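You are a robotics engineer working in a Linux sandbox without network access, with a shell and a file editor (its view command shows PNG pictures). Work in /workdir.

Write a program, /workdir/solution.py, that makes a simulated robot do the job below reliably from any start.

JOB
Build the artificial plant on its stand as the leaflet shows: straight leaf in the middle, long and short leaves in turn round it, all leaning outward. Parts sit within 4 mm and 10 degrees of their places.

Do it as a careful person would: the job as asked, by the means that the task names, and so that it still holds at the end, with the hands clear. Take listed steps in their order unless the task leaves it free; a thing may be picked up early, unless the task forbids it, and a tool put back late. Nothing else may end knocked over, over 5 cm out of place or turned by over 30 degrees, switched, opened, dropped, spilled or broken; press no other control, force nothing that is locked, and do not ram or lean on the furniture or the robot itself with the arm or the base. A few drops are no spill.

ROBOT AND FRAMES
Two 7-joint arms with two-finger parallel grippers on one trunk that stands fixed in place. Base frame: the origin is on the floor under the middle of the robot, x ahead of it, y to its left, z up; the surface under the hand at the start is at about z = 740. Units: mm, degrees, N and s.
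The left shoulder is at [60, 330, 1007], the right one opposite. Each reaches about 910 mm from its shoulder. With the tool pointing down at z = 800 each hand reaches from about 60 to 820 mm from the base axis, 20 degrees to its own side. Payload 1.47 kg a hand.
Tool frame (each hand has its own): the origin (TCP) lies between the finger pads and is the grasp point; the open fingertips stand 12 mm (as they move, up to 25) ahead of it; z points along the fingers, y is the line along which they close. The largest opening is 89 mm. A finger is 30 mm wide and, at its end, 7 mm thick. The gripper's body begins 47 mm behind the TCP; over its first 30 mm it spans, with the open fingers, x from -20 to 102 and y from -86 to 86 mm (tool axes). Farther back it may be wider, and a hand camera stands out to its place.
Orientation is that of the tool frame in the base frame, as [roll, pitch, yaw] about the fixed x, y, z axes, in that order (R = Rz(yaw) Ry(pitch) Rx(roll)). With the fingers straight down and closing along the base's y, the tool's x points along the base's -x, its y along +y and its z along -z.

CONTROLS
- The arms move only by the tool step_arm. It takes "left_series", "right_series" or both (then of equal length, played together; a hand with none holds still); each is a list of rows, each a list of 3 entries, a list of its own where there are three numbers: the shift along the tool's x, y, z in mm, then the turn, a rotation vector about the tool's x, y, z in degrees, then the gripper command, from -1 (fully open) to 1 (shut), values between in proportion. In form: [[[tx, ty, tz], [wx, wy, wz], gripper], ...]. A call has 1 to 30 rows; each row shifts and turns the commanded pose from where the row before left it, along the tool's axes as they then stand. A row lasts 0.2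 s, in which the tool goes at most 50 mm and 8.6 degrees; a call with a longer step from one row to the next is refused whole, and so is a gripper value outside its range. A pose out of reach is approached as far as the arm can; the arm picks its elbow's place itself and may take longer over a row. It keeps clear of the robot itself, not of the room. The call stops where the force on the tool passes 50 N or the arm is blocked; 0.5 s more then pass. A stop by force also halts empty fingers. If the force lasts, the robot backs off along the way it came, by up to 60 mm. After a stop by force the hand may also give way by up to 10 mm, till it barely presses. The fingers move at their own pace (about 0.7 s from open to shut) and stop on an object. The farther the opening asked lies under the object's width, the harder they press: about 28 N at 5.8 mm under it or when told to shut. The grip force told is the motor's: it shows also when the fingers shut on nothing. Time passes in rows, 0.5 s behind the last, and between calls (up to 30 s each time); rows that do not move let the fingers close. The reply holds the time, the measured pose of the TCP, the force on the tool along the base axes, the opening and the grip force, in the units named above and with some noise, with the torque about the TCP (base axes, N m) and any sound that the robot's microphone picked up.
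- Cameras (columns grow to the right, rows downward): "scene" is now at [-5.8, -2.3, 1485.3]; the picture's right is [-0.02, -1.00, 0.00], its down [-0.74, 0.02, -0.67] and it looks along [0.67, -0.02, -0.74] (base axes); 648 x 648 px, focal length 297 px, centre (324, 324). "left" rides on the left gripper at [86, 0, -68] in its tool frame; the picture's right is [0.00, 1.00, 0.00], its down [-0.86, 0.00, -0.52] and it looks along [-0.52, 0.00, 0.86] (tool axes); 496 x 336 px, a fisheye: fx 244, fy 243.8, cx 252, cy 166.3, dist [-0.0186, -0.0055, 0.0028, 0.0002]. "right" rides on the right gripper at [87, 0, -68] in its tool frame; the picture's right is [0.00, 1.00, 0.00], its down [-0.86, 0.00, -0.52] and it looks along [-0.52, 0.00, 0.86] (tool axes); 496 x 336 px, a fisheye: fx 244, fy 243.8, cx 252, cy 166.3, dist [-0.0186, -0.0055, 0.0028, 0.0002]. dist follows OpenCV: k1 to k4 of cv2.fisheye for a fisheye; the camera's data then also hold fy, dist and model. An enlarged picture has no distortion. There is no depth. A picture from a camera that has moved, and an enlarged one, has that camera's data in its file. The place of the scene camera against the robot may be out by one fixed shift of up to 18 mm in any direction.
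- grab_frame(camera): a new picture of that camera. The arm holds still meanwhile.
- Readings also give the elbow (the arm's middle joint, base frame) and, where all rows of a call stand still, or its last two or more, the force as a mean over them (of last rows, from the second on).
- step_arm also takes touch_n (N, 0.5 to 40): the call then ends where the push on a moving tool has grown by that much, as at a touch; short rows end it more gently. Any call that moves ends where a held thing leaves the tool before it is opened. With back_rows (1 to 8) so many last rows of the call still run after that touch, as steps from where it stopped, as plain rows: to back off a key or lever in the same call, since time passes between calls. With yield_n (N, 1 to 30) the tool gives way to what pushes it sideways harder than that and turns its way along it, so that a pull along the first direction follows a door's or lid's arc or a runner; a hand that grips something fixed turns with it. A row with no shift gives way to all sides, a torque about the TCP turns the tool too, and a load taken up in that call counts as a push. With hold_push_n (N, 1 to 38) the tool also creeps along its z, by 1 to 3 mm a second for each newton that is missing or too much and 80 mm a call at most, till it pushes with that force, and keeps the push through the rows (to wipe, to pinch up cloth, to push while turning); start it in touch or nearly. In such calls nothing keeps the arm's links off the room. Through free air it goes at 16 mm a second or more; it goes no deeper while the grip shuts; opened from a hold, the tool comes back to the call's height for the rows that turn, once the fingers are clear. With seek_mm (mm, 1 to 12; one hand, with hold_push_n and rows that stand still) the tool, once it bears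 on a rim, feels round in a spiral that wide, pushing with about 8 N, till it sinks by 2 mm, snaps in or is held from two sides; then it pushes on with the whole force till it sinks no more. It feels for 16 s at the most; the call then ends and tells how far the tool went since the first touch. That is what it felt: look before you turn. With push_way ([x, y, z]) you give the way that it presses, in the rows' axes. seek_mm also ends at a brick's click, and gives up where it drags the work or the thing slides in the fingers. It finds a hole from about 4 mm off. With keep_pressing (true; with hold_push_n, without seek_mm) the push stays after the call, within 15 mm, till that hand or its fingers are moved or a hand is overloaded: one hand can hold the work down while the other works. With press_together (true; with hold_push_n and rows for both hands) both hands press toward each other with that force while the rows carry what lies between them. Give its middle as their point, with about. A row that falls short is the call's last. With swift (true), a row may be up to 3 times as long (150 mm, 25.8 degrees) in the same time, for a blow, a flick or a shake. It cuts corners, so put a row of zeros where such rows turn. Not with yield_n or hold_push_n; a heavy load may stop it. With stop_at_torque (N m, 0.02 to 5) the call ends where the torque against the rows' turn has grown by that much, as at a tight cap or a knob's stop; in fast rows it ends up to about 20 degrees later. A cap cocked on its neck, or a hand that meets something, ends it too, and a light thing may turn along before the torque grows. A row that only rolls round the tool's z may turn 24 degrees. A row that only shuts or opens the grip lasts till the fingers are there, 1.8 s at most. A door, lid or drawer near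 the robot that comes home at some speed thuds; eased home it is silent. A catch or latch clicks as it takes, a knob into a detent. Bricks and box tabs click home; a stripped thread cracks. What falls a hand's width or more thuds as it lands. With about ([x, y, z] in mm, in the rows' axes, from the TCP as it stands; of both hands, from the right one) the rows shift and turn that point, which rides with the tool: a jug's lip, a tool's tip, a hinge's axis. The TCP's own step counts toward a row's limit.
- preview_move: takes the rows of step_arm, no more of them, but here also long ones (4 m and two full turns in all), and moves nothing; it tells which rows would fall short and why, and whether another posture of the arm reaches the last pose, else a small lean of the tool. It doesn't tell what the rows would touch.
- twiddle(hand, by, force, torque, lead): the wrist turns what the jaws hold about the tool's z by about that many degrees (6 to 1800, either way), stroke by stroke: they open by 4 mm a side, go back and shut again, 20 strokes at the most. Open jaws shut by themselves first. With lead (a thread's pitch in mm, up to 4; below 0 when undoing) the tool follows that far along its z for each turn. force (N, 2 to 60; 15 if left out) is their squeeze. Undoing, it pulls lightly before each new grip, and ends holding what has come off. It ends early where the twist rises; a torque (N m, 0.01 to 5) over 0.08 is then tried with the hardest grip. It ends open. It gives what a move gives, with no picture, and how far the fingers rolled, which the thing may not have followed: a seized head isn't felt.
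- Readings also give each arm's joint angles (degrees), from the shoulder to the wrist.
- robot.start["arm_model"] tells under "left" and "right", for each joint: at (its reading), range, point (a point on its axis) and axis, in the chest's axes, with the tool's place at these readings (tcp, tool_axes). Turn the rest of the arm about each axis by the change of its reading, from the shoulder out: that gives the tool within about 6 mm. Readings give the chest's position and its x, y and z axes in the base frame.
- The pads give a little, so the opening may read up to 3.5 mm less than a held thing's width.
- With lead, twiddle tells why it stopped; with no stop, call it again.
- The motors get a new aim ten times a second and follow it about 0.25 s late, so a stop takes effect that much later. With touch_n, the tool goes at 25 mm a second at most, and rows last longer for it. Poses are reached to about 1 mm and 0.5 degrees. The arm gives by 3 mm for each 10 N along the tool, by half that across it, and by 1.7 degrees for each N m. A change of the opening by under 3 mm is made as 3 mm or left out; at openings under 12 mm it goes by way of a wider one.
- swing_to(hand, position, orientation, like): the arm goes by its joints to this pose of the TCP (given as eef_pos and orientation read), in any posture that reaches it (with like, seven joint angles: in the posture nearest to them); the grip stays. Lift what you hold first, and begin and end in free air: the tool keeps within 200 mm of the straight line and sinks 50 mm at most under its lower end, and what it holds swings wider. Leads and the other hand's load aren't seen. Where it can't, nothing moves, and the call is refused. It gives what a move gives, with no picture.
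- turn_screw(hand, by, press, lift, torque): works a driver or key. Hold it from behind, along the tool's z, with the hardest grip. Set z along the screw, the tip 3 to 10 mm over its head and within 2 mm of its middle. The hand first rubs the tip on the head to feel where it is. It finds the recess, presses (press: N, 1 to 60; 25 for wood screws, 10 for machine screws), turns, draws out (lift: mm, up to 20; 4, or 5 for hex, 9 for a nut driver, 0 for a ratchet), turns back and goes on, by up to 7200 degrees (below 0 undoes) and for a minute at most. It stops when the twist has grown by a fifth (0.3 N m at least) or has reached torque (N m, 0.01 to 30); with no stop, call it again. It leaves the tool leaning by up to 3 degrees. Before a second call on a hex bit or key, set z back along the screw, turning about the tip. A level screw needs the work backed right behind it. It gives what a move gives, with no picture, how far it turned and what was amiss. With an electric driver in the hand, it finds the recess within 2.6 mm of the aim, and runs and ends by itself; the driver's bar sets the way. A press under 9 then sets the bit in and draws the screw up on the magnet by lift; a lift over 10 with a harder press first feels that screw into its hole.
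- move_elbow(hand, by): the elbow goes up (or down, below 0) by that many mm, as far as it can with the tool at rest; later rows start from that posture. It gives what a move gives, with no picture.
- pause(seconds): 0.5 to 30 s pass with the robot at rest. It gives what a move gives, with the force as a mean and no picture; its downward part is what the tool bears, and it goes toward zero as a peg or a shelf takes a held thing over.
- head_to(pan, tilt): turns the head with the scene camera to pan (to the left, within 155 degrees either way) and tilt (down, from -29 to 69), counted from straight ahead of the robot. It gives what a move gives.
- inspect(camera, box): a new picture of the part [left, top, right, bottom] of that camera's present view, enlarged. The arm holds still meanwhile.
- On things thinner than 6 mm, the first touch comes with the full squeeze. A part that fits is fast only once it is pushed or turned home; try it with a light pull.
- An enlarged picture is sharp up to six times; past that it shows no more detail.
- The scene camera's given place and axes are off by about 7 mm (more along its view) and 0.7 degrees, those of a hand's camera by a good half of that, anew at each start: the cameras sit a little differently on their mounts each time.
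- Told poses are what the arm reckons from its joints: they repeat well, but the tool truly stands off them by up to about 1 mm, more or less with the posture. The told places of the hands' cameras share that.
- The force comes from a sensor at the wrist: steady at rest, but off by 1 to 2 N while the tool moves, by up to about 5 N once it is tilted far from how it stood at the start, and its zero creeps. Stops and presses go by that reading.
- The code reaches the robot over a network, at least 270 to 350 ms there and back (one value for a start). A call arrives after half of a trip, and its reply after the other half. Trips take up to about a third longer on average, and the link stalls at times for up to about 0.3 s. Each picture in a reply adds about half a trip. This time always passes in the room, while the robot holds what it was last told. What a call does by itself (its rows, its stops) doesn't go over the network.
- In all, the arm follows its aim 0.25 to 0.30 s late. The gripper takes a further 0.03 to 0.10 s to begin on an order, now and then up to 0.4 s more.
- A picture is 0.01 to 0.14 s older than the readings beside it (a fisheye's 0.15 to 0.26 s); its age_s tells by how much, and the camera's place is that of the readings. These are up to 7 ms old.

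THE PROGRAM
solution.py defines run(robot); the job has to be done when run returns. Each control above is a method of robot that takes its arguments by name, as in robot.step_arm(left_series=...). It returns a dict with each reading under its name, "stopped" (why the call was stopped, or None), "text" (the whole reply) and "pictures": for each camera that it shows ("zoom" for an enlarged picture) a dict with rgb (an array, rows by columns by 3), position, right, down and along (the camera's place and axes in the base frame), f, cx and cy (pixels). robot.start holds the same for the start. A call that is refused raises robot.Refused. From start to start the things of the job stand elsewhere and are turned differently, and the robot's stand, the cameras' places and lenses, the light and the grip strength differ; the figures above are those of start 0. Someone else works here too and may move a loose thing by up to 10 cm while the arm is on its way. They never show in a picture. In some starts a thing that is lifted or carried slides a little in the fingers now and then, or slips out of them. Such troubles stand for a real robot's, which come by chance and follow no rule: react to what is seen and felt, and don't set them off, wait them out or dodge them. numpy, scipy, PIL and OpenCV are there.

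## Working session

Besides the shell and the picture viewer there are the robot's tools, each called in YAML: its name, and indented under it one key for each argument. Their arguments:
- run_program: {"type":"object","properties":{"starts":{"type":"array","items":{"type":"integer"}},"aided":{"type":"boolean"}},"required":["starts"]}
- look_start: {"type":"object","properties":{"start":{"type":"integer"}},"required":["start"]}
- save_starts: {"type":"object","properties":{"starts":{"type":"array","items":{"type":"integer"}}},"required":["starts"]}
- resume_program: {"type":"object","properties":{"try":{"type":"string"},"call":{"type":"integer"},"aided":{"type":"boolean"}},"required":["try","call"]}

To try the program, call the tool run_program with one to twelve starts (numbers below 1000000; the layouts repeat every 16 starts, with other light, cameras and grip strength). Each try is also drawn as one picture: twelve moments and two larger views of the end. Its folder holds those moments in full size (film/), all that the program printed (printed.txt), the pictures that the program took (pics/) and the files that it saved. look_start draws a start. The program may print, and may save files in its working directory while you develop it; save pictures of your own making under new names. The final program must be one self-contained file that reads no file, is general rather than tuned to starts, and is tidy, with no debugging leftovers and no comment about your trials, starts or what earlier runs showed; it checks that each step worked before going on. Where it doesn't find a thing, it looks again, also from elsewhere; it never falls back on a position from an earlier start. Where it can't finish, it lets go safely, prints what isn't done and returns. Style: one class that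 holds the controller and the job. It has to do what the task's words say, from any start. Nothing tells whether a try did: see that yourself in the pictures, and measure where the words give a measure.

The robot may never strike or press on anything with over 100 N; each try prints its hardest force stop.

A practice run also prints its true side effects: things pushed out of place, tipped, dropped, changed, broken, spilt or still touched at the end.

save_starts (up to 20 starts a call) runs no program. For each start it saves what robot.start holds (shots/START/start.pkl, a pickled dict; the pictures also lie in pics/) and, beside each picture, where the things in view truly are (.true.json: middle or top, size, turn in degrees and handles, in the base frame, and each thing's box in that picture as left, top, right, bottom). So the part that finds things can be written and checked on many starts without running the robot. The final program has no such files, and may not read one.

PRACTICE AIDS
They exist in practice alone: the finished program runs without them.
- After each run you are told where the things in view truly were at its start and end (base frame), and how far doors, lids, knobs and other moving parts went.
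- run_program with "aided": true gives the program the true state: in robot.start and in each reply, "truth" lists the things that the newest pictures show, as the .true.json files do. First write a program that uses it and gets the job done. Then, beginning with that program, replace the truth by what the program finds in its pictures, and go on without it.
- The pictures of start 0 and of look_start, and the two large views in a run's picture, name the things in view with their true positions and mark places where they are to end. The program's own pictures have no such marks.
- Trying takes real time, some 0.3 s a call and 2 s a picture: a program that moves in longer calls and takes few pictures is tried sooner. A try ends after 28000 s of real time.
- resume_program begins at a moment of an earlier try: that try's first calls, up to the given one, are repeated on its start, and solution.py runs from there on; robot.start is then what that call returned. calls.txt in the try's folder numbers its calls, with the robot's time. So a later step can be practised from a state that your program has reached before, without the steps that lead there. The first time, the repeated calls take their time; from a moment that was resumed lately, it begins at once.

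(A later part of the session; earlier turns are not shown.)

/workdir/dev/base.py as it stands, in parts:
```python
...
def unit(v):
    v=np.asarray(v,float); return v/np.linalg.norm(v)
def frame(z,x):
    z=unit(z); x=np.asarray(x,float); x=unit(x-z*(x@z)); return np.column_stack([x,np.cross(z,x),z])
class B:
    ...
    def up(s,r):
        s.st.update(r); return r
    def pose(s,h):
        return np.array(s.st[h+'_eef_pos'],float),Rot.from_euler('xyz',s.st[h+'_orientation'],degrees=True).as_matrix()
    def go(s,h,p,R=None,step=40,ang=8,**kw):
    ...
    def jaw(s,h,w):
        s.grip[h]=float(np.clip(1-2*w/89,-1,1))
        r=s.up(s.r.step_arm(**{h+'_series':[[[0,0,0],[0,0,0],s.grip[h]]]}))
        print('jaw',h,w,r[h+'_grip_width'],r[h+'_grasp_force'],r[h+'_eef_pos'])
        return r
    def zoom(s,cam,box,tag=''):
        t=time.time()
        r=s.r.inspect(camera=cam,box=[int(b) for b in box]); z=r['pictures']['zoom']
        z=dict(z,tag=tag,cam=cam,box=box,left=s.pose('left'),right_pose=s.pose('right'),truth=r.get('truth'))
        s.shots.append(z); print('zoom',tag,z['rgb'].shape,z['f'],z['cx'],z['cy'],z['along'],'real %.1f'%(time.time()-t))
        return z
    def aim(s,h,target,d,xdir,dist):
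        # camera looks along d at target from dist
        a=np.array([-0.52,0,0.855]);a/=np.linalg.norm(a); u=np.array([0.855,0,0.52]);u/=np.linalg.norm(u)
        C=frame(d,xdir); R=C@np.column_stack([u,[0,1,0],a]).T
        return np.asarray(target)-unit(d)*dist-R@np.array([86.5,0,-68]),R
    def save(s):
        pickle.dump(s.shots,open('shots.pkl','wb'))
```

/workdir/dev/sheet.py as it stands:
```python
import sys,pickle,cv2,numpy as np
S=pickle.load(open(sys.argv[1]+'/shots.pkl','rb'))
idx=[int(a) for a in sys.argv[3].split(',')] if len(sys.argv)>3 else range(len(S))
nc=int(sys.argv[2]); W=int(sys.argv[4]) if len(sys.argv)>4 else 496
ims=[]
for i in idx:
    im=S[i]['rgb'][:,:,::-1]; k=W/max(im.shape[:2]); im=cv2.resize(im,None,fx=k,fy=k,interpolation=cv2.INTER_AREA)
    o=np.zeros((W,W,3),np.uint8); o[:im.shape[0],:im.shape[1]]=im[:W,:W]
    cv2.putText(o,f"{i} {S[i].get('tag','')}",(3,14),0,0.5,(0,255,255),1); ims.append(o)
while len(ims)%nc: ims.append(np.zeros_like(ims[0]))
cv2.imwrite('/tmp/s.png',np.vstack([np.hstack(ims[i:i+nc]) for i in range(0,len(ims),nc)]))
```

View /tmp/s.png

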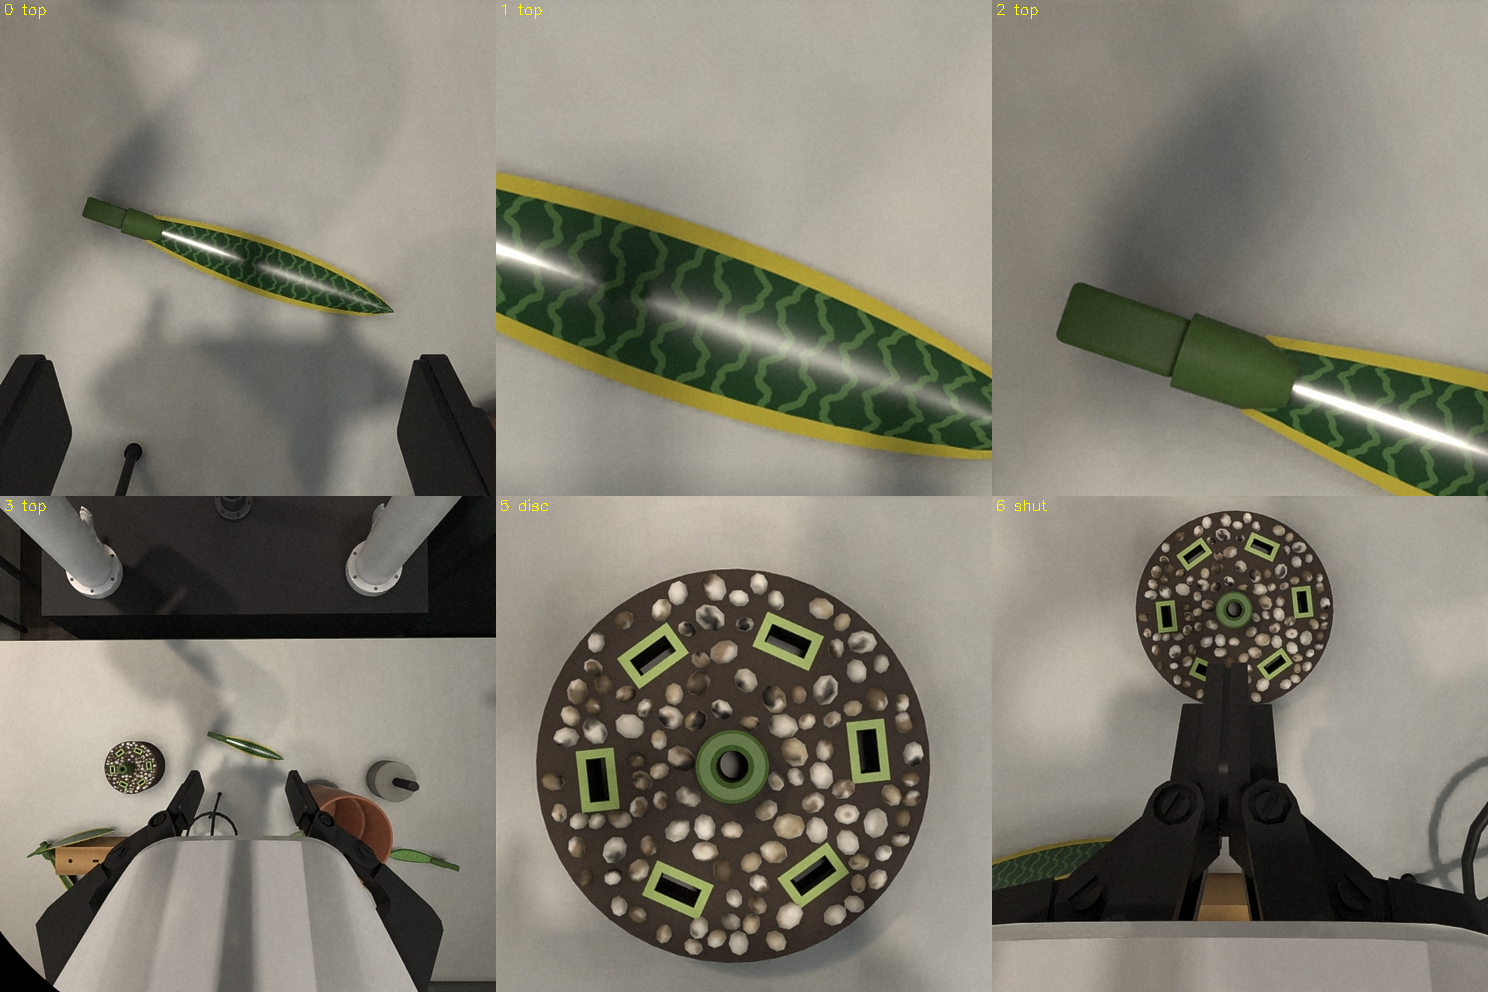

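```bash
cd /workdir; cat > dev/kin.py <<'E'
def rotm(axis,ang):
    x,y,z=axis; K=np.array([[0,-z,y],[z,0,-x],[-y,x,0]])
    return np.eye(3)+np.sin(ang)[:,None,None]*K+(1-np.cos(ang))[:,None,None]*(K@K)
class Kin:
    def __init__(s,start,h):
        m=start['arm_model'][h]; c=np.array(start['chest position'],float)
        s.at=np.radians(m['at']); s.lim=np.radians(m['range']); s.pt=np.array(m['point'])+c; s.ax=np.array([unit(a) for a in m['axis']])
        s.tcp=np.array(m['tcp'])+c; s.R=Rot.from_matrix(np.array(m['tool_axes']).T).as_matrix()
    def fk(s,q):
        q=np.atleast_2d(q); n=len(q); R=np.tile(np.eye(3),(n,1,1)); t=np.zeros((n,3)); P=[];A=[]
        for i in range(7):
            P.append(R@s.pt[i]+t); A.append(R@s.ax[i])
            Ri=rotm(s.ax[i],q[:,i]-s.at[i]); t=t+(R@(s.pt[i]-Ri@s.pt[i])[...,None])[...,0]; R=R@Ri
        return R@s.tcp+t,R@s.R,np.stack(P,1),np.stack(A,1)
    def ik(s,p,R,q,it=60):
        q=np.array(np.atleast_2d(q),float)
        for k in range(it):
            pp,RR,P,A=s.fk(q)
            e=np.concatenate([(p-pp)/200,Rot.from_matrix(R@RR.transpose(0,2,1)).as_rotvec()],1)
            J=np.concatenate([np.cross(A,pp[:,None]-P)/200,A],2).transpose(0,2,1)
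            dq=(J.transpose(0,2,1)@np.linalg.solve(J@J.transpose(0,2,1)+0.003*np.eye(6),e[...,None]))[...,0]
            dq*=np.minimum(1,0.3/np.maximum(1e-9,abs(dq).max(1)))[:,None]
            q=np.clip(q+dq,s.lim[:,0]+.03,s.lim[:,1]-.03)
        return q,np.linalg.norm(e,axis=1)*200
E
cat > /tmp/t.py <<'E'
exec(open('dev/base.py').read()); exec(open('dev/kin.py').read())
d=pickle.load(open('shots/2/start.pkl','rb'))
K={h:Kin(d,h) for h in('left','right')}
np.set_printoptions(suppress=True,precision=1,linewidth=150)
p,R,P,A=K['right'].fk(np.radians([46.2, 60.1, -41.1, 43.3, 45.6, 114.4, -158.4])); print(p,Rot.from_matrix(R).as_euler('xyz',degrees=True),P)
for h in K:
    p,R,P,A=K[h].fk(np.zeros(7)); print(h,p,R,P,A)
for s in range(16):
    d=pickle.load(open(f'shots/{s}/start.pkl','rb')); print(d['left_joint angles'],d['right_joint angles'])
E
python /tmp/t.py
```

```text
[[520.3  27.2 904.9]] [[-179.7  -31.1  179.5]] [[[  60.1 -329.9 1006.9]
  [  60.1 -329.9 1006.9]
  [ 235.9 -146.5 1153. ]
  [ 274.5 -156.2 1118.7]
  [ 587.1    0.1 1152.8]
  [ 587.1    0.1 1152.8]
  [ 597.7   27.4 1033.2]]]
left [[ -40.9  330.  1889.1]] [[[-1. -0.  0.]
  [ 0. -1. -0.]
  [ 0. -0.  1.]]] [[[  60.1  330.1 1006.9]
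  [  60.1  330.1 1006.9]
  [  60.1  330.1 1299.9]
  [ 112.6  330.1 1299.9]
  [  35.2  330.1 1642.3]
  [  35.2  330.1 1642.3]
  [ -40.9  330.1 1739.3]]] [[[ 0.  0. -1.]
  [ 0.  1.  0.]
  [-0. -0. -1.]
  [ 0.  1.  0.]
  [-0.  0. -1.]
  [-0.  1.  0.]
  [-0.  0. -1.]]]
right [[ -40.9 -330.  1889.2]] [[[-1. -0. -0.]
  [ 0. -1. -0.]
  [-0. -0.  1.]]] [[[  60.1 -329.9 1006.9]
  [  60.1 -329.9 1006.9]
  [  60.1 -329.9 1300. ]
  [ 112.6 -329.9 1299.9]
  [  35.1 -329.9 1642.5]
  [  35.1 -329.9 1642.5]
  [ -40.8 -329.9 1739.4]]] [[[ 0.  0.  1.]
  [ 0.  1.  0.]
  [-0. -0.  1.]
  [ 0.  1. -0.]
  [-0.  0.  1.]
  [-0.  1. -0.]
  [-0.  0.  1.]]]
[26.2, 5.7, 11.6, 86.6, -1.2, 87.7, -142.2] [58.4, -42.8, -36.5, 124.7, -23.8, 91.8, -150.8]
[41.2, -10.3, -13.3, 117.1, -2.5, 72.9, -151.2] [76.6, -39.1, -41.8, 118.6, -24.9, 92.4, -139.2]
[-31.3, -14.3, -1.7, 108.1, -0.4, 86.3, 147.0] [74.4, -43.3, -40.4, 121.4, -26.5, 93.8, -139.2]
[37.6, -20.6, -14.8, 118.0, -5.3, 82.0, -155.6] [60.6, -24.7, -22.2, 120.6, -9.4, 82.4, -138.9]
[39.8, -14.0, -13.7, 115.0, -3.3, 78.6, -152.8] [85.5, -23.1, -50.5, 115.1, -18.0, 80.5, -139.6]
[27.2, -6.1, 2.1, 112.9, 0.4, 73.1, -151.0] [73.5, -45.0, -40.1, 123.5, -27.2, 93.4, -139.2]
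[25.9, 7.4, 13.7, 98.5, -1.8, 74.2, -139.9] [-55.4, -46.1, 31.2, 125.6, 22.0, 95.6, 149.6]
[60.4, -20.0, -21.0, 113.2, -7.0, 85.5, -138.8] [60.8, -36.2, -40.2, 124.5, -22.5, 85.2, -151.4]
[49.9, -16.0, -11.5, 117.5, -3.1, 78.1, -140.3] [-59.6, -29.7, 44.3, 118.6, 20.4, 83.9, 158.3]
[61.3, -29.5, -23.3, 120.1, -11.2, 87.3, -138.7] [79.3, -32.8, -45.0, 118.1, -22.6, 86.7, -139.3]
[38.9, -16.7, -14.9, 124.3, -4.6, 72.0, -154.0] [84.9, -23.9, -50.0, 114.9, -18.4, 81.4, -139.6]
[-32.6, -15.0, -1.5, 112.0, -0.4, 82.8, 146.1] [75.8, -40.6, -41.6, 120.6, -25.6, 91.8, -139.1]
[52.2, -9.9, -23.0, 116.5, -4.0, 72.6, -149.4] [77.4, -37.0, -45.4, 124.9, -25.5, 83.6, -138.5]
[115.5, -50.9, -82.2, 96.0, -50.3, 92.2, -144.7] [64.1, -30.1, -25.1, 119.3, -12.3, 88.5, -137.7]
[-47.5, -14.7, 9.7, 108.7, 2.5, 85.8, 141.6] [79.6, -32.6, -45.6, 119.2, -22.8, 85.3, -139.1]
[38.3, -18.2, -15.5, 127.7, -5.1, 69.9, -154.6] [83.1, -20.8, -51.0, 121.6, -16.8, 72.6, -140.8]
```

```bash
cd /workdir; cat >> dev/base.py <<'E'
    def swing(s,h,p,R,seed=None):
        K=s.K[h]; q0=np.radians(s.st[h+'_joint angles'])
        rng=np.random.default_rng(0)
        nom=np.radians([0,0,0,90,0,70,0])
        seeds=np.vstack([q0,nom+rng.uniform(-1,1,(60,7))*np.radians([70,40,60,40,90,50,170])])
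        q,e=K.ik(np.asarray(p,float),R,seeds); ok=e<1
        if not ok.any(): print('no ik',h,p); return None
        q=q[ok]; P=K.fk(q)[2]
        c=-P[:,3,2]/100+0.3*np.linalg.norm(q-q0,axis=1)+0.3*abs(q[:,4])+0.3*abs(q[:,2])
        q=q[np.argmin(c)]; t=time.time()
        try:
            r=s.up(s.r.swing_to(hand=h,position=list(map(float,p)),orientation=Rot.from_matrix(R).as_euler('xyz',degrees=True).tolist(),like=np.degrees(q).tolist()))
        except s.r.Refused as x:
            print('refused',h,np.degrees(q0).round(),np.degrees(q).round(),x); return None
        p1,R1=s.pose(h)
        print('swing',h,np.round(p),'err',np.round(p1-p,1),round(np.degrees(Rot.from_matrix(R1.T@R).magnitude()),1),r['stopped'],np.degrees(q).round(),s.st[h+'_joint angles'],'t',r['time'],'real %.1f'%(time.time()-t))
        return r
    def campose(s,h):
        p,R=s.pose(h); return p+R@[86.5,0,-68],R@np.column_stack([[0,1,0],unit([-.855,0,-.52]),unit([-.52,0,.855])])
    def look(s,h,P,rad,tag=''):
        c,C=s.campose(h); v=C.T@(np.asarray(P)-c); d=np.linalg.norm(v); th=np.arccos(v[2]/d); uv=np.array([252,166.3])+244*th*(1-.0186*th*th)*v[:2]/max(1e-9,np.hypot(*v[:2]))
        k=244*np.arctan(rad/d); box=np.r_[uv-k,uv+k]; box=np.clip(box,0,[496,336,496,336])
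        return s.zoom(h,box,tag)
E
cat dev/base.py dev/kin.py > solution.py; cat >> solution.py <<'E'
def run(robot):
    np.set_printoptions(suppress=True)
    b=B(robot); b.K={h:Kin(robot.start,h) for h in('left','right')}
    ax=np.array([.326,.946,0]); R=frame([0,0,-1],-ax)
    b.swing('right',[400,-80,850],R)
    for w in (89,60,40,20,0):
        b.jaw('right',w); b.go('right',[400,-80,772],R); b.go('right',[400,-80,745],R,step=1.5,touch_n=3); b.go('right',[400,-80,780],R)
    b.jaw('right',35)
    c=np.array([466.6,-29,0])-ax*6
    b.go('right',[400,-80,830],R);b.go('right',c+[0,0,830],R); b.go('right',c+[0,0,768],R)
    b.jaw('right',0); b.go('right',c+[0,0,900],R)
    b.zoom('right',[252-110,166-80,252+110,166+140],'held')
    # upright, tool horizontal pointing +y
    P=np.array([430,0,950.]); 
    b.swing('right',P,frame([0.3,1,0],[0,0,-1]))
    b.swing('right',P,frame([0.3,1,0],[0,0,1]))
    b.save()
E
```

```text
(no output)
```

run_program:
  starts: [2]
  aided: true

```text
start 2: the program ran to its end; ended at 50 s after 30 calls; force stops 0; side effects: ap leaf0 is still touched; picture: runs/005_start2/film.png
truly, at the start (base frame, mm): three-legged plant stand middle [676.0, -34.0, 774.0], turned 144.0 degrees; clay pot middle [620.0, 190.0, 789.0], turned -90.0 degrees; cement weight middle [559.0, 356.0, 766.0], turned -159.0 degrees; pebble disc middle [524.0, -225.0, 761.0], turned -174.0 degrees; long leaf middle [480.0, 28.0, 748.0], turned -19.0 degrees; short leaf middle [742.0, 427.0, 751.0], turned 173.0 degrees; long leaf middle [786.0, -216.0, 746.0], turned 175.0 degrees; short leaf middle [773.0, 235.0, 814.0], turned 90.0 degrees; long leaf middle [693.0, -367.0, 755.0], turned -155.0 degrees; short leaf middle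 [701.0, 144.0, 751.0], turned 18.0 degrees; straight leaf middle [790.0, -396.0, 745.0], turned 120.0 degrees
truly, at the end (base frame, mm): three-legged plant stand middle [676.0, -34.0, 774.0], turned 144.0 degrees; clay pot middle [620.0, 190.0, 789.0], turned -90.0 degrees; cement weight middle [559.0, 356.0, 766.0], turned -159.0 degrees; pebble disc middle [524.0, -225.0, 761.0], turned -174.0 degrees; long leaf middle [433.0, 21.0, 1015.0], turned -17.0 degrees; short leaf middle [742.0, 427.0, 751.0], turned 173.0 degrees; long leaf middle [786.0, -216.0, 746.0], turned 175.0 degrees; short leaf middle [773.0, 235.0, 814.0], turned 90.0 degrees; long leaf middle [693.0, -367.0, 755.0], turned -155.0 degrees; short leaf middle [701.0, 144.0, 751.0], turned 18.0 degrees; straight leaf middle [790.0, -396.0, 745.0], turned 120.0 degrees; long leaf rack middle [725.0, -270.0, 754.0], turned -90.0 degrees; short leaf rack middle [755.0, 235.0, 754.0], turned -90.0 degrees
39.2, 0.7, 29.8, 144.2] F [0.1, 0.4, 0.0] t 25.9 real 0.5 []
jaw right 20 20.0 0.1 [399.4, -80.4, 779.4]
go right [400. -80. 772.] err [ 0.2  0.2 -0.1] 0.4 None [36.5, 12.2, -0.1, 139.1, -0.6, 28.5, 146.1] F [0.0, -0.2, 0.1] t 28.1 real 0.3 []
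go right [400. -80. 745.] err [ 0.2  0.5 20.3] 0.4 stopped in row 7 (right hand): the force on the tool changed by as much as was asked; the commanded pose now lies on the row's line, as far along as the tool got [36.5, 13.4, -0.1, 139.1, -0.5, 27.3, 146.0] F [0.3, 0.2, 0.0] t 30.6 real 0.6 []
go right [400. -80. 780.] err [ 0.2 -0.3 -0.2] 0.2 None [36.2, 11.2, 0.0, 138.8, 0.0, 30.3, 145.4] F [-0.4, 0.2, -0.2] t 31.6 real 0.5 []
jaw right 0 0.0 22.9 [399.4, -80.1, 779.7]
go right [400. -80. 772.] err [ 0.7 -0.2  0.4] 0.3 None [36.2, 12.4, 0.1, 138.7, 0.0, 29.2, 145.1] F [0.2, -0.1, 0.2] t 33.9 real 0.3 []
go right [400. -80. 745.] err [ 0.9  0.1 19.3] 0.3 stopped in row 8 (right hand): the force on the tool changed by as much as was asked; the commanded pose now lies on the row's line, as far along as the tool got [36.2, 13.7, 0.0, 138.7, 0.0, 27.8, 145.1] F [0.1, -0.5, 0.7] t 36.3 real 0.7 []
go right [400. -80. 780.] err [-0.9 -0.6 -0.4] 0.4 None [36.2, 10.7, 0.1, 139.6, 0.2, 29.2, 145.0] F [0.4, -0.1, 0.0] t 37.3 real 0.5 []
jaw right 35 34.8 0.0 [399.5, -80.3, 779.7]
go right [400. -80. 830.] err [-0.2 -0.7  0.5] 0.3 None [36.3, 3.6, 0.0, 137.8, -0.4, 38.6, 145.9] F [0.5, -0.1, -0.3] t 39.8 real 0.3 []
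go right [464.6 -34.7 830. ] err [ 1.1  1.2 -0.6] 0.4 None [36.0, 17.1, 0.1, 119.4, 0.0, 44.0, 145.3] F [-0.3, 0.3, 0.5] t 41.0 real 0.4 []
go right [464.6 -34.7 768. ] err [0.1 0.2 0.2] 0.2 None [36.0, 23.9, 0.1, 121.6, 0.2, 34.2, 145.0] F [0.4, 0.1, 0.0] t 42.2 real 0.4 []
jaw right 0 17.9 28.0 [464.2, -34.8, 768.0]
go right [464.6 -34.7 900. ] err [-0.6  0.1  0.2] 0.2 None [36.3, 9.9, -0.1, 116.4, 0.2, 53.5, 145.1] F [0.0, 0.0, -0.1] t 45.2 real 0.8 []
zoom held (496, 496, 3) 441.4 247.8 172.2 [ 0.1696  0.4927 -0.8536] real 0.8
swing right [430.   0. 950.] err [ 0.1 -0.2  0. ] 0.2 None [ 20.   4.   0. 150. 124.  75.  21.] [22.5, 3.9, -2.0, 150.4, 124.6, 74.8, 20.9] t 49.7 real 1.9
refused right [ 22.   4.  -2. 150. 125.  75.  21.] [  20.    4.    0.  150.  124.   75. -159.] it found no way there; nothing moved
```

```bash
cd /workdir; head -22 runs/005_start2/printed.txt | cut -c1-110; python dev/sheet.py runs/005_start2 1 0
```

```text
swing right [400 -80 850] err [-0.1  0.2 -0.8] 0.2 None [ 37.   1.  -1. 137.   0.  42. 145.] [40.9, 1.3, -4.5,
jaw right 89 88.8 0.0 [399.8, -79.9, 849.6]
go right [400. -80. 772.] err [0.3 0.  0.5] 0.3 None [35.7, 12.3, 0.5, 138.9, 0.3, 29.0, 145.0] F [0.3, 0.4, 0
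go right [400. -80. 745.] err [0.1 0.  7.3] 0.3 stopped in row 16 (right hand): the force on the tool changed 
go right [400. -80. 780.] err [-0.3 -0.2 -0.6] 0.5 None [36.1, 10.9, 0.2, 139.3, -0.1, 29.5, 145.0] F [0.1, 0.
jaw right 60 60.1 0.0 [399.8, -80.0, 779.6]
go right [400. -80. 772.] err [0.5 0.1 0.3] 0.5 None [35.9, 12.3, 0.3, 138.9, 0.5, 28.8, 145.2] F [0.5, 0.1, 0
go right [400. -80. 745.] err [ 0.2  0.  16. ] 0.1 stopped in row 10 (right hand): the force on the tool chang
go right [400. -80. 780.] err [-0.9 -0.7  0.1] 0.2 None [36.2, 10.9, 0.1, 139.1, 0.0, 30.2, 145.5] F [0.4, 0.2
jaw right 40 40.0 0.2 [399.4, -80.5, 780.1]
go right [400. -80. 772.] err [0.4 0.8 0. ] 0.2 None [36.3, 12.4, 0.1, 138.8, 0.0, 28.9, 145.5] F [0.2, 0.6, -
go right [400. -80. 745.] err [ 0.8  0.6 19.4] 0.3 stopped in row 8 (right hand): the force on the tool change
go right [400. -80. 780.] err [-1.  -0.5 -0.6] 0.6 None [35.9, 11.0, 0.3, 139.2, 0.7, 29.8, 144.2] F [0.1, 0.4
jaw right 20 20.0 0.1 [399.4, -80.4, 779.4]
go right [400. -80. 772.] err [ 0.2  0.2 -0.1] 0.4 None [36.5, 12.2, -0.1, 139.1, -0.6, 28.5, 146.1] F [0.0, -
go right [400. -80. 745.] err [ 0.2  0.5 20.3] 0.4 stopped in row 7 (right hand): the force on the tool change
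go right [400. -80. 780.] err [ 0.2 -0.3 -0.2] 0.2 None [36.2, 11.2, 0.0, 138.8, 0.0, 30.3, 145.4] F [-0.4, 0.
jaw right 0 0.0 22.9 [399.4, -80.1, 779.7]
go right [400. -80. 772.] err [ 0.7 -0.2  0.4] 0.3 None [36.2, 12.4, 0.1, 138.7, 0.0, 29.2, 145.1] F [0.2, -0.
go right [400. -80. 745.] err [ 0.9  0.1 19.3] 0.3 stopped in row 8 (right hand): the force on the tool change
go right [400. -80. 780.] err [-0.9 -0.6 -0.4] 0.4 None [36.2, 10.7, 0.1, 139.6, 0.2, 29.2, 145.0] F [0.4, -0.
jaw right 35 34.8 0.0 [399.5, -80.3, 779.7]
```

View /tmp/s.png

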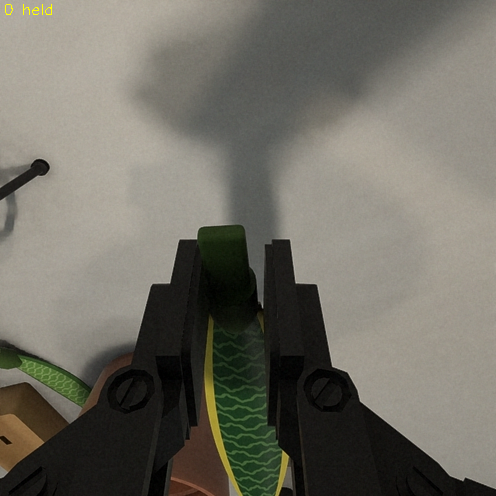

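```bash
cd /workdir; cat >> dev/base.py <<'E'
    def view(s,h,T,d,dist,xs=None):
        K=s.K[h]; q0=np.radians(s.st[h+'_joint angles']); best=[]
        d=unit(d); a=unit(np.cross(d,[0.01,0.02,1])); c=np.cross(a,d)
        for ang in np.radians(np.arange(0,360,30)):
            p,R=s.aim(h,T,d,np.cos(ang)*c+np.sin(ang)*a,dist)
            q,e=K.ik(p,R,np.vstack([q0,np.radians([[0,0,0,90,0,70,0],[0,0,0,90,60,70,90],[0,0,0,90,-60,70,-90]])]))
            for qq,ee in zip(q,e):
                if ee<1 and p[2]>830: best.append((np.abs((qq-np.radians([0,0,0,90,0,50,0]))/np.radians([90,60,60,70,120,70,170])).max()+0.1*np.linalg.norm(qq-q0),p,R))
        best.sort(key=lambda t:t[0])
        for c,p,R in best[:6]:
            if s.swing(h,p,R): return True
E
cat dev/base.py dev/kin.py > solution.py; cat >> solution.py <<'E'
def run(robot):
    np.set_printoptions(suppress=True)
    b=B(robot); b.K={h:Kin(robot.start,h) for h in('left','right')}
    T=robot.start['truth']
    for name,c,h,o,d in (('long leaf',[480,28],'right','left',69.5),('short leaf',[408,308],'left','right',47),('straight leaf',[585,-315],'right','left',82)):
        t=[t for t in T if t['name']==name and np.hypot(*(np.array(t['centre'][:2])-c))<5]
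        if t: break
    t=t[0]; y=np.radians(t['yaw']); ax=np.array([-np.sin(y),np.cos(y),0]); 
    if name=='straight leaf': ax=-ax
    R=frame([0,0,-1],-ax); c=np.r_[c,0]-ax*(d+2)
    sg=1 if o=='left' else -1
    b.go(o,[400,sg*400,1100])
    b.jaw(h,35); b.swing(h,c+[0,0,870],R); b.go(h,c+[0,0,767],R); b.jaw(h,0); b.go(h,c+[0,0,900],R)
    b.zoom(h,[252-110,166-80,252+110,166+140],'held')
    P=np.array([480,0,980.]); R=frame([0,0,-1],[1,0,0])
    b.swing(h,P,R)
    M=P+[-d+10,0,-10]
    b.view(o,M,[0,-sg,0],260)
    b.look(o,M,115,'side'); b.look(o,P+[0,0,-15],40,'side'); b.look(o,P+[-d,0,-15],40,'side');b.look(o,P+[-2*d,0,-15],40,'side')
    b.look(o,P+[0,0,60],130,'hand')
    b.go(h,P,frame([0,0,-1],[0,-sg,0]))
    b.look(o,P+[0,0,60],130,'hand')
    b.save()
E
```

```text
(no output)
```

run_program:
  starts: [2,5,4]
  aided: true

```text
start 2: the program ran to its end; ended at 26 s after 16 calls; force stops 0; side effects: ap leaf0 is still touched; picture: runs/006_start2/film.png
truly, at the start (base frame, mm): three-legged plant stand middle [676.0, -34.0, 774.0], turned 144.0 degrees; clay pot middle [620.0, 190.0, 789.0], turned -90.0 degrees; cement weight middle [559.0, 356.0, 766.0], turned -159.0 degrees; pebble disc middle [524.0, -225.0, 761.0], turned -174.0 degrees; long leaf middle [480.0, 28.0, 748.0], turned -19.0 degrees; short leaf middle [742.0, 427.0, 751.0], turned 173.0 degrees; long leaf middle [786.0, -216.0, 746.0], turned 175.0 degrees; short leaf middle [773.0, 235.0, 814.0], turned 90.0 degrees; long leaf middle [693.0, -367.0, 755.0], turned -155.0 degrees; short leaf middle [701.0, 144.0, 751.0], turned 18.0 degrees; straight leaf middle [790.0, -396.0, 745.0], turned 120.0 degrees
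truly, at the end (base frame, mm): three-legged plant stand middle [676.0, -34.0, 774.0], turned 144.0 degrees; clay pot middle [620.0, 190.0, 789.0], turned -90.0 degrees; cement weight middle [559.0, 356.0, 766.0], turned -159.0 degrees; pebble disc middle [524.0, -225.0, 761.0], turned -174.0 degrees; long leaf middle [480.0, 72.0, 961.0], turned 0.0 degrees; short leaf middle [742.0, 427.0, 751.0], turned 173.0 degrees; long leaf middle [786.0, -216.0, 746.0], turned 175.0 degrees; short leaf middle [773.0, 235.0, 814.0], turned 90.0 degrees; long leaf middle [693.0, -367.0, 755.0], turned -155.0 degrees; short leaf middle [701.0, 144.0, 751.0], turned 18.0 degrees; straight leaf middle [790.0, -396.0, 745.0], turned 120.0 degrees; short leaf rack middle [755.0, 235.0, 754.0], turned -90.0 degrees; long leaf rack middle [725.0, -270.0, 754.0], turned -90.0 degrees
go left [ 400.  400. 1100.] err [-0.4 -0.5 -0.1] 0.1 None [-25.2, -25.6, 10.3, 119.2, 4.4, 86.0, 163.7] F [-0.2, 0.1, -0.1] t 1.7 real 0.6 []
jaw right 35 35.2 0.1 [381.9, -261.2, 1092.9]
swing right [457. -40. 870.] err [ 0.5  0.4 -0.3] 0.1 None [ 39.  11.  -3. 120.   1.  49. 145.] [41.2, 11.1, -5.1, 120.3, 1.3, 48.6, 144.3] t 9.7 real 1.9
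go right [456.7 -39.6 767. ] err [-0.1 -0.7  0.4] 0.1 None [38.1, 22.8, -2.0, 123.8, 1.5, 33.5, 144.1] F [-0.2, 0.5, 0.3] t 11.1 real 0.6 []
jaw right 0 14.8 27.9 [456.2, -40.4, 767.2]
go right [456.7 -39.6 900. ] err [ 0.3 -0.4  0.3] 0.1 None [38.5, 8.4, -2.4, 118.2, 0.5, 53.4, 144.8] F [0.0, 0.1, -0.3] t 14.0 real 0.9 []
zoom held (496, 496, 3) 441.4 247.8 172.2 [ 0.168   0.4901 -0.8554] real 0.8
swing right [480.   0. 980.] err [ 0.2  0.3 -0.3] 0.2 None [ 38.  12.   0. 100.  -0.  68.  38.] [35.7, 11.9, 2.6, 100.1, -0.5, 68.0, 38.7] t 17.6 real 1.8
swing left [ 440.  157. 1003.] err [ 0.4 -0.3 -0.7] 0.2 None [ -3.   2.  -2. 124.  56.  91.  83.] [-9.1, 2.3, 4.3, 123.9, 55.8, 90.3, 83.3] t 20.4 real 1.3
zoom side (496, 496, 3) 517.8 250.5 247.2 [ 0.     -1.     -0.0047] real 0.8
zoom side (496, 496, 3) 1531.5 -75.6 84.0 [ 0.0001 -1.     -0.0049] real 0.7
zoom side (496, 496, 3) 1576.8 294.8 306.9 [ 0.    -1.    -0.005] real 0.6
zoom side (496, 496, 3) 1479.0 647.9 518.9 [ 0.    -1.    -0.005] real 0.7
zoom hand (496, 496, 3) 416.9 213.0 72.4 [-0.0001 -1.     -0.005 ] real 0.7
go right [480.   0. 980.] err [0.1 0.2 0.1] 0.6 None [41.7, 11.8, -3.8, 100.2, 0.7, 67.9, 127.0] F [0.2, -0.1, 0.1] t 25.9 real 1.9 []
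zoom hand (496, 496, 3) 416.9 213.0 72.4 [-0.0001 -1.     -0.005 ] real 0.8

start 5: the program ran to its end; ended at 27 s after 16 calls; force stops 0; side effects: ap leaf1 is still touched; picture: runs/006_start5/film.png
truly, at the start (base frame, mm): three-legged plant stand middle [542.0, 65.0, 774.0], turned -161.0 degrees; clay pot middle [620.0, 240.0, 789.0], turned -90.0 degrees; cement weight middle [641.0, 380.0, 766.0], turned 157.0 degrees; pebble disc middle [482.0, -145.0, 761.0], turned -115.0 degrees; long leaf middle [714.0, -71.0, 748.0], turned 75.0 degrees; short leaf middle [408.0, 308.0, 751.0], turned -40.0 degrees; long leaf middle [796.0, -286.0, 748.0], turned 153.0 degrees; short leaf middle [775.0, 221.0, 814.0], turned 91.0 degrees; long leaf middle [681.0, -396.0, 748.0], turned 144.0 degrees; short leaf middle [755.0, 130.0, 761.0], turned 37.0 degrees; straight leaf middle [528.0, -370.0, 745.0], turned 118.0 degrees; short leaf rack middle [757.0, 221.0, 754.0], turned -89.0 degrees; long leaf rack middle [663.0, -231.0, 754.0], turned -94.0 degrees
truly, at the end (base frame, mm): three-legged plant stand middle [542.0, 65.0, 774.0], turned -161.0 degrees; clay pot middle [620.0, 240.0, 789.0], turned -90.0 degrees; cement weight middle [641.0, 380.0, 766.0], turned 157.0 degrees; pebble disc middle [482.0, -145.0, 761.0], turned -115.0 degrees; long leaf middle [714.0, -71.0, 748.0], turned 75.0 degrees; short leaf middle [481.0, -50.0, 964.0], turned -179.0 degrees; long leaf middle [796.0, -286.0, 748.0], turned 153.0 degrees; short leaf middle [775.0, 221.0, 814.0], turned 91.0 degrees; long leaf middle [681.0, -396.0, 748.0], turned 144.0 degrees; short leaf middle [755.0, 130.0, 761.0], turned 37.0 degrees; straight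 leaf middle [528.0, -370.0, 745.0], turned 118.0 degrees; long leaf rack middle [663.0, -231.0, 754.0], turned -94.0 degrees; short leaf rack middle [757.0, 221.0, 754.0], turned -89.0 degrees
go right [ 400. -400. 1100.] err [-0.2  0.1 -0.2] 0.1 None [68.1, -50.8, -47.5, 116.3, -35.5, 100.9, -154.2] F [0.1, 0.1, 0.1] t 1.7 real 0.6 []
jaw left 35 34.8 0.1 [449.8, 109.6, 1031.8]
swing left [377. 270. 870.] err [-0.2  0.1 -0.1] 0.3 None [  14.  -21.   -4.  155.   -2.   46. -118.] [14.6, -20.8, -4.2, 154.9, -1.8, 45.6, -118.2] t 5.2 real 0.6
go left [376.5 270.5 767. ] err [-0.4  0.5 -0.3] 0.6 None [15.4, -1.4, -4.9, 159.0, -0.1, 22.9, -119.1] F [-0.1, 0.1, -0.3] t 6.7 real 0.6 []
jaw left 0 15.2 27.8 [376.2, 270.7, 766.9]
go left [376.5 270.5 900. ] err [-0.6  0.6 -0.1] 0.4 None [15.2, -24.5, -4.7, 152.2, -2.2, 52.1, -118.0] F [0.1, -0.1, -0.1] t 9.9 real 1.0 []
zoom held (496, 496, 3) 441.4 247.8 172.2 [ 0.3353  0.3924 -0.8565] real 0.9
swing left [480.   0. 980.] err [ 0.5  0.1 -0.3] 0.2 None [ 38.  12.   0. 100.  -0.  68.  38.] [37.1, 11.9, 1.1, 100.1, -0.4, 68.0, 38.2] t 14.6 real 2.3
swing right [ 463. -157. 1003.] err [ 0.3 -0.5 -0.4] 0.2 None [ -4.   6.  -1. 119.  56.  91.  84.] [-2.8, 6.1, -2.1, 119.2, 56.2, 90.8, 83.6] t 20.6 real 2.9
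zoom side (496, 496, 3) 521.1 247.8 250.1 [-0.002   1.     -0.0024] real 1.9
zoom side (496, 496, 3) 1568.6 463.2 161.1 [-0.0024  1.     -0.0025] real 1.2
zoom side (496, 496, 3) 1599.0 207.1 311.2 [-0.0024  1.     -0.0025] real 1.3
zoom side (496, 496, 3) 1552.5 -43.1 458.4 [-0.0023  1.     -0.0025] real 1.1
zoom hand (496, 496, 3) 414.0 238.1 87.0 [-0.0023  1.     -0.0025] real 0.8
go left [480.   0. 980.] err [0.1 0.2 0.2] 0.4 None [43.0, 12.0, -5.4, 99.9, 1.3, 68.3, 127.6] F [0.4, -0.1, -0.1] t 26.5 real 1.8 []
zoom hand (496, 496, 3) 411.7 239.5 87.9 [-0.0023  1.     -0.0025] real 1.0

start 4: the program ran to its end; ended at 30 s after 16 calls; force stops 0; side effects: ap heart is still touched; picture: runs/006_start4/film.png
truly, at the start (base frame, mm): three-legged plant stand middle [700.0, 99.0, 774.0], turned -96.0 degrees; clay pot middle [542.0, 300.0, 789.0], turned 11.0 degrees; cement weight middle [533.0, 520.0, 766.0], turned -146.0 degrees; pebble disc middle [466.0, -163.0, 761.0], turned -19.0 degrees; long leaf middle [603.0, -38.0, 748.0], turned -119.0 degrees; short leaf middle [679.0, 543.0, 751.0], turned -103.0 degrees; long leaf middle [803.0, -144.0, 746.0], turned -165.0 degrees; short leaf middle [690.0, 384.0, 751.0], turned 157.0 degrees; long leaf middle [720.0, -352.0, 748.0], turned -48.0 degrees; short leaf middle [757.0, 154.0, 746.0], turned 44.0 degrees; straight leaf middle [585.0, -315.0, 745.0], turned 6.0 degrees; long leaf rack middle [725.0, -170.0, 754.0], turned -90.0 degrees
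truly, at the end (base frame, mm): three-legged plant stand middle [700.0, 99.0, 774.0], turned -96.0 degrees; clay pot middle [542.0, 300.0, 789.0], turned 11.0 degrees; cement weight middle [533.0, 520.0, 766.0], turned -146.0 degrees; pebble disc middle [466.0, -163.0, 761.0], turned -19.0 degrees; long leaf middle [603.0, -38.0, 748.0], turned -119.0 degrees; short leaf middle [679.0, 543.0, 751.0], turned -103.0 degrees; long leaf middle [803.0, -144.0, 746.0], turned -165.0 degrees; short leaf middle [690.0, 384.0, 751.0], turned 157.0 degrees; long leaf middle [720.0, -352.0, 748.0], turned -48.0 degrees; short leaf middle [757.0, 154.0, 746.0], turned 44.0 degrees; straight leaf middle [481.0, 84.0, 957.0], turned 180.0 degrees; long leaf rack middle [725.0, -170.0, 754.0], turned -90.0 degrees; short leaf rack middle [743.0, 321.0, 754.0], turned -89.0 degrees
go left [ 400.  400. 1100.] err [-0.4 -0.3  0.3] 0.0 None [33.3, -31.4, -32.4, 118.6, -16.2, 88.7, -174.7] F [-0.1, 0.2, 0.0] t 3.0 real 0.9 []
jaw right 35 35.1 0.1 [434.2, -159.7, 1059.1]
swing right [ 576. -231.  870.] err [-0.1 -0.8 -0.9] 0.2 None [ 11.  17.   0. 112.   0.  51. -85.] [10.1, 16.9, 0.7, 112.3, -0.1, 51.1, -85.3] t 7.1 real 0.9
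go right [ 576.2 -231.5  767. ] err [1.1 0.8 0.8] 0.3 None [9.9, 27.6, 1.0, 115.5, -0.6, 36.6, -84.5] F [0.4, -0.5, -0.1] t 8.6 real 0.8 []
jaw right 0 14.8 28.2 [576.7, -230.6, 767.7]
go right [ 576.2 -231.5  900. ] err [-0.5 -0.3  0.3] 0.3 None [9.1, 14.2, 1.8, 110.6, -0.5, 55.1, -84.7] F [-0.3, 0.0, 0.0] t 11.9 real 1.0 []
zoom held (496, 496, 3) 441.4 247.8 172.2 [ 0.0547 -0.5131 -0.8566] real 0.8
swing right [480.   0. 980.] err [0.  0.5 0.4] 0.2 None [ 38.  12.   0. 100.  -0.  68.  38.] [34.5, 11.8, 4.1, 100.2, -1.0, 67.9, 38.8] t 16.0 real 2.0
swing left [ 428.  157. 1003.] err [-0.5 -0.1 -0.2] 0.3 None [ -3.  -0.  -2. 127.  56.  90.  83.] [7.7, 0.0, -12.8, 126.5, 55.9, 90.5, 82.5] t 23.2 real 3.8
zoom side (496, 496, 3) 517.2 246.4 248.5 [-0.0056 -1.      0.0008] real 0.9
zoom side (496, 496, 3) 1526.3 -150.5 44.9 [-0.0058 -1.      0.0008] real 0.8
zoom side (496, 496, 3) 1579.5 281.5 306.6 [-0.0058 -1.      0.0008] real 0.7
zoom side (496, 496, 3) 1455.3 694.0 553.1 [-0.0057 -1.      0.0007] real 0.8
zoom hand (496, 496, 3) 418.4 180.9 61.5 [-0.0057 -1.      0.0008] real 0.8
go right [480.   0. 980.] err [ 0.1 -0.4 -0.6] 0.3 None [40.5, 12.0, -2.6, 100.0, 0.6, 68.2, 128.0] F [0.1, 0.0, -0.2] t 29.3 real 1.7 []
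zoom hand (496, 496, 3) 418.4 180.9 61.5 [-0.0058 -1.      0.0008] real 0.9
```

```bash
cd /workdir; python - <<'E'
import pickle
S=[]
for s,i in((2,[1,2,3,4]),(5,[1,2,3]),(4,[1,2,3]),(2,[5,6])):
    A=pickle.load(open(f'runs/006_start{s}/shots.pkl','rb')); S+=[A[k] for k in i]
pickle.dump(S,open('/tmp/shots.pkl','wb'))
E
python dev/sheet.py /tmp 4 0,1,2,3,4,5,6,10,7,8,9,11 440
```

```text
(no output)
```

View /tmp/s.png

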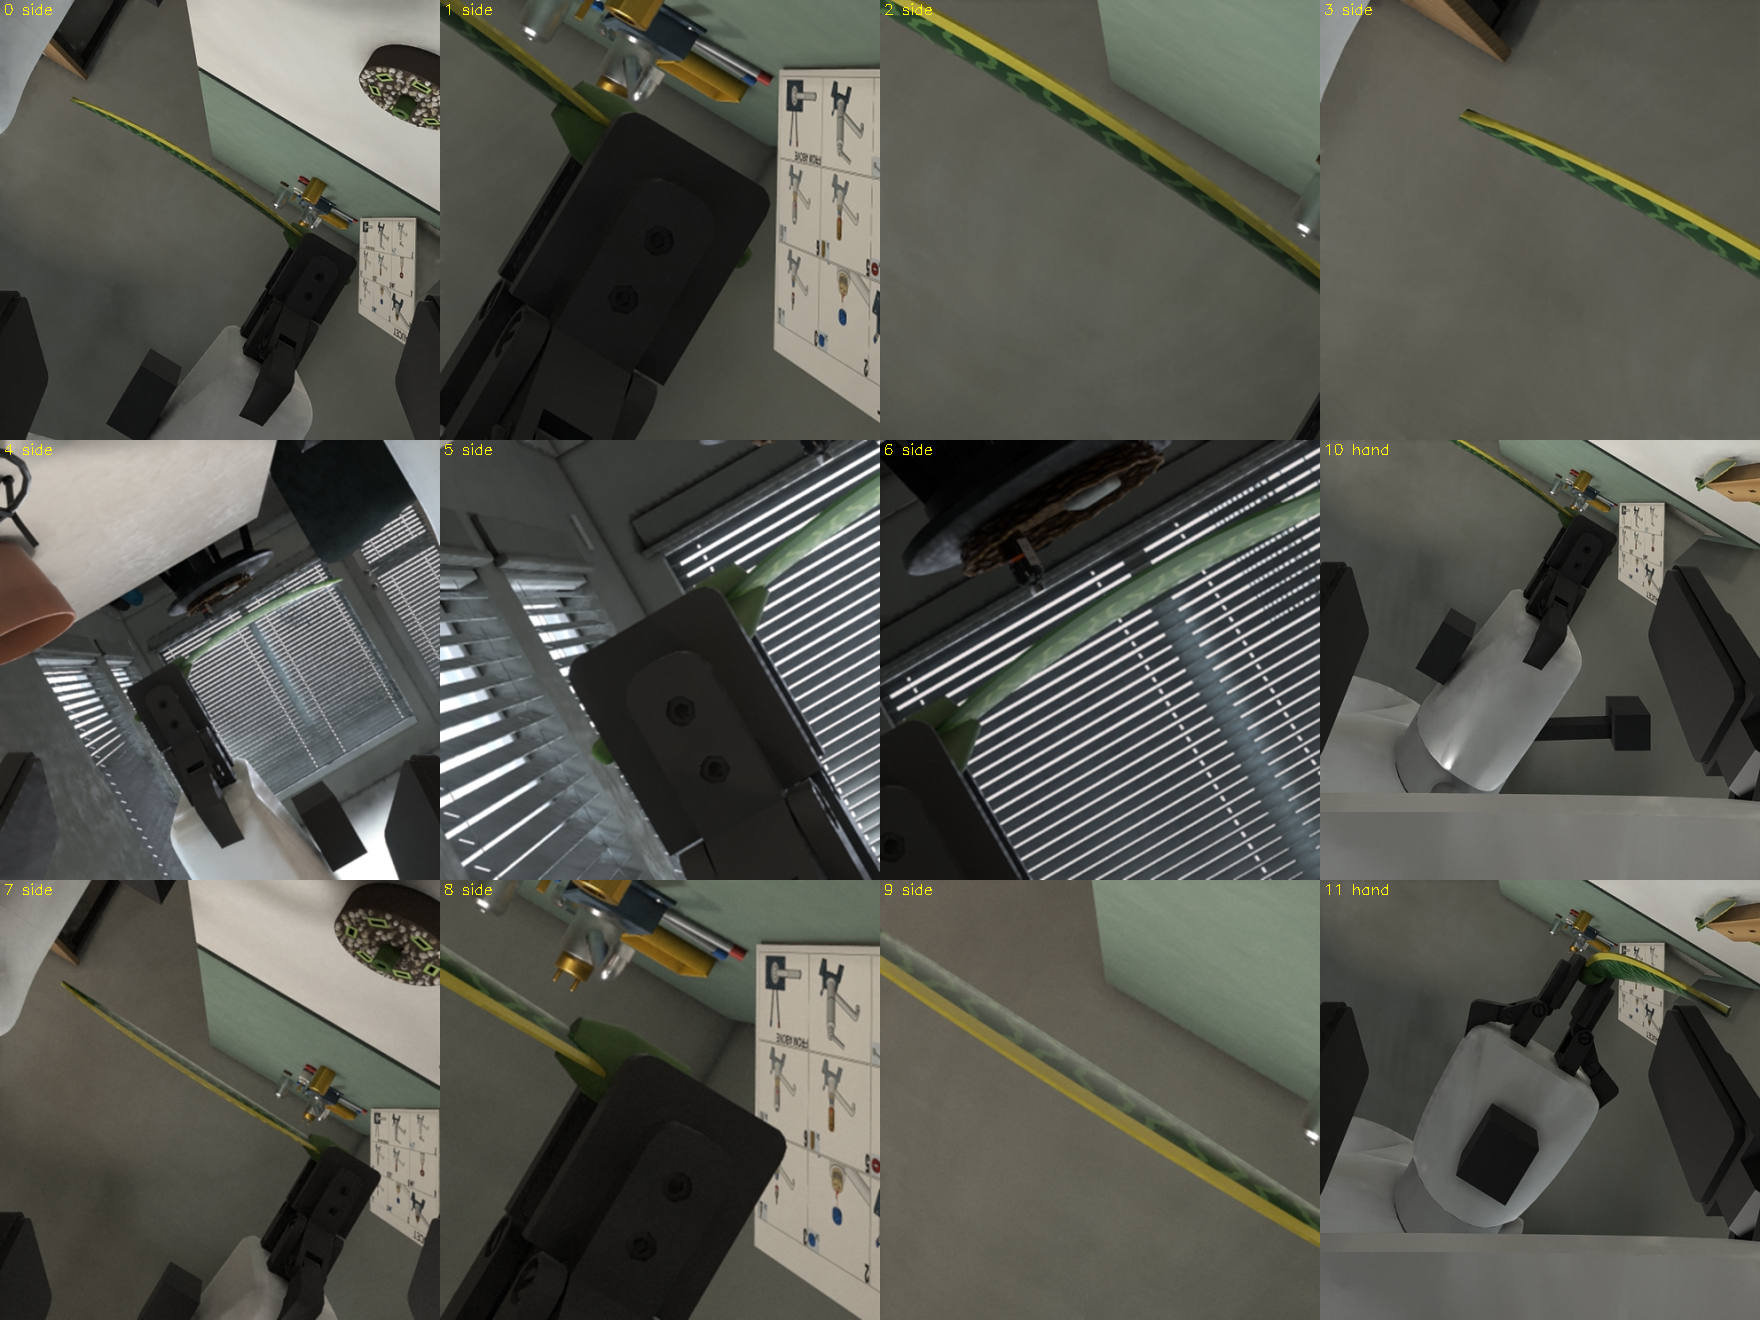

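```bash
cd /workdir
cat dev/base.py dev/kin.py > solution.py; cat >> solution.py <<'E'
import builtins
LOG=open('log.txt','w')
def print(*a): builtins.print(*a,file=LOG,flush=True)
def run(robot):
    np.set_printoptions(suppress=True)
    b=B(robot); b.K={h:Kin(robot.start,h) for h in('left','right')}
    truth={}
    def note(z):
        for t in z['truth'] or []: truth[t['name'],tuple(t['centre'])]=t
    def cam(h,c,d,x):
        p,R=b.aim(h,np.array(c,float),d,x,0); return b.swing(h,p,R)
    def tiles(h,tag):
        for box in ([90,10,260,220],[244,10,414,220]): note(b.zoom(h,box,tag))
    def park(h):
        sg=1 if h=='left' else -1
        return b.swing(h,[300,sg*620,1100],frame([.1,.2*sg,-1],[.6,sg,0]))
    for h,sg in (('left',1),('right',-1)): park(h)
    robot.head_to(pan=0,tilt=48)
    for box in ([100,190,300,390],[224,170,424,370],[348,190,548,390],[60,130,588,500]): note(b.zoom('scene',box,'scene'))
    disc=[t['centre'] for t in truth.values() if t['name']=='pebble disc'][0]; disc=np.array([disc[0],disc[1],765.])
    for h,sg in (('left',1),('right',-1)):
        if cam(h,[690,sg*480,1200],[0,0,-1],[1,0,0]): tiles(h,'C')
        if cam(h,[720,sg*130,1200],[0,0,-1],[1,0,0]): tiles(h,'B')
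        if cam(h,[430,sg*250,1250],[.17,0,-1],[1,0,0]): tiles(h,'A')
        out=unit(disc*[1,1,0]-[60,sg*330,0]); side=np.cross([0,0,1],out); dn=np.array([0,0,-1.])
        for d,x,dist in ((dn+.1*out,out,380),(dn+.1*out,out,240),(dn+.3*out+.3*side,side,240),(dn+.9*out,-out+.5*side,260),(dn+.3*out-.3*side,-side,240),(dn+.7*out,out,260)):
            if b.swing(h,*b.aim(h,disc,d,x,dist)): b.look(h,disc,75,'cal')
        park(h)
    b.save(); pickle.dump(list(truth.values()),open('truth.pkl','wb'))
E
```

```text
(no output)
```

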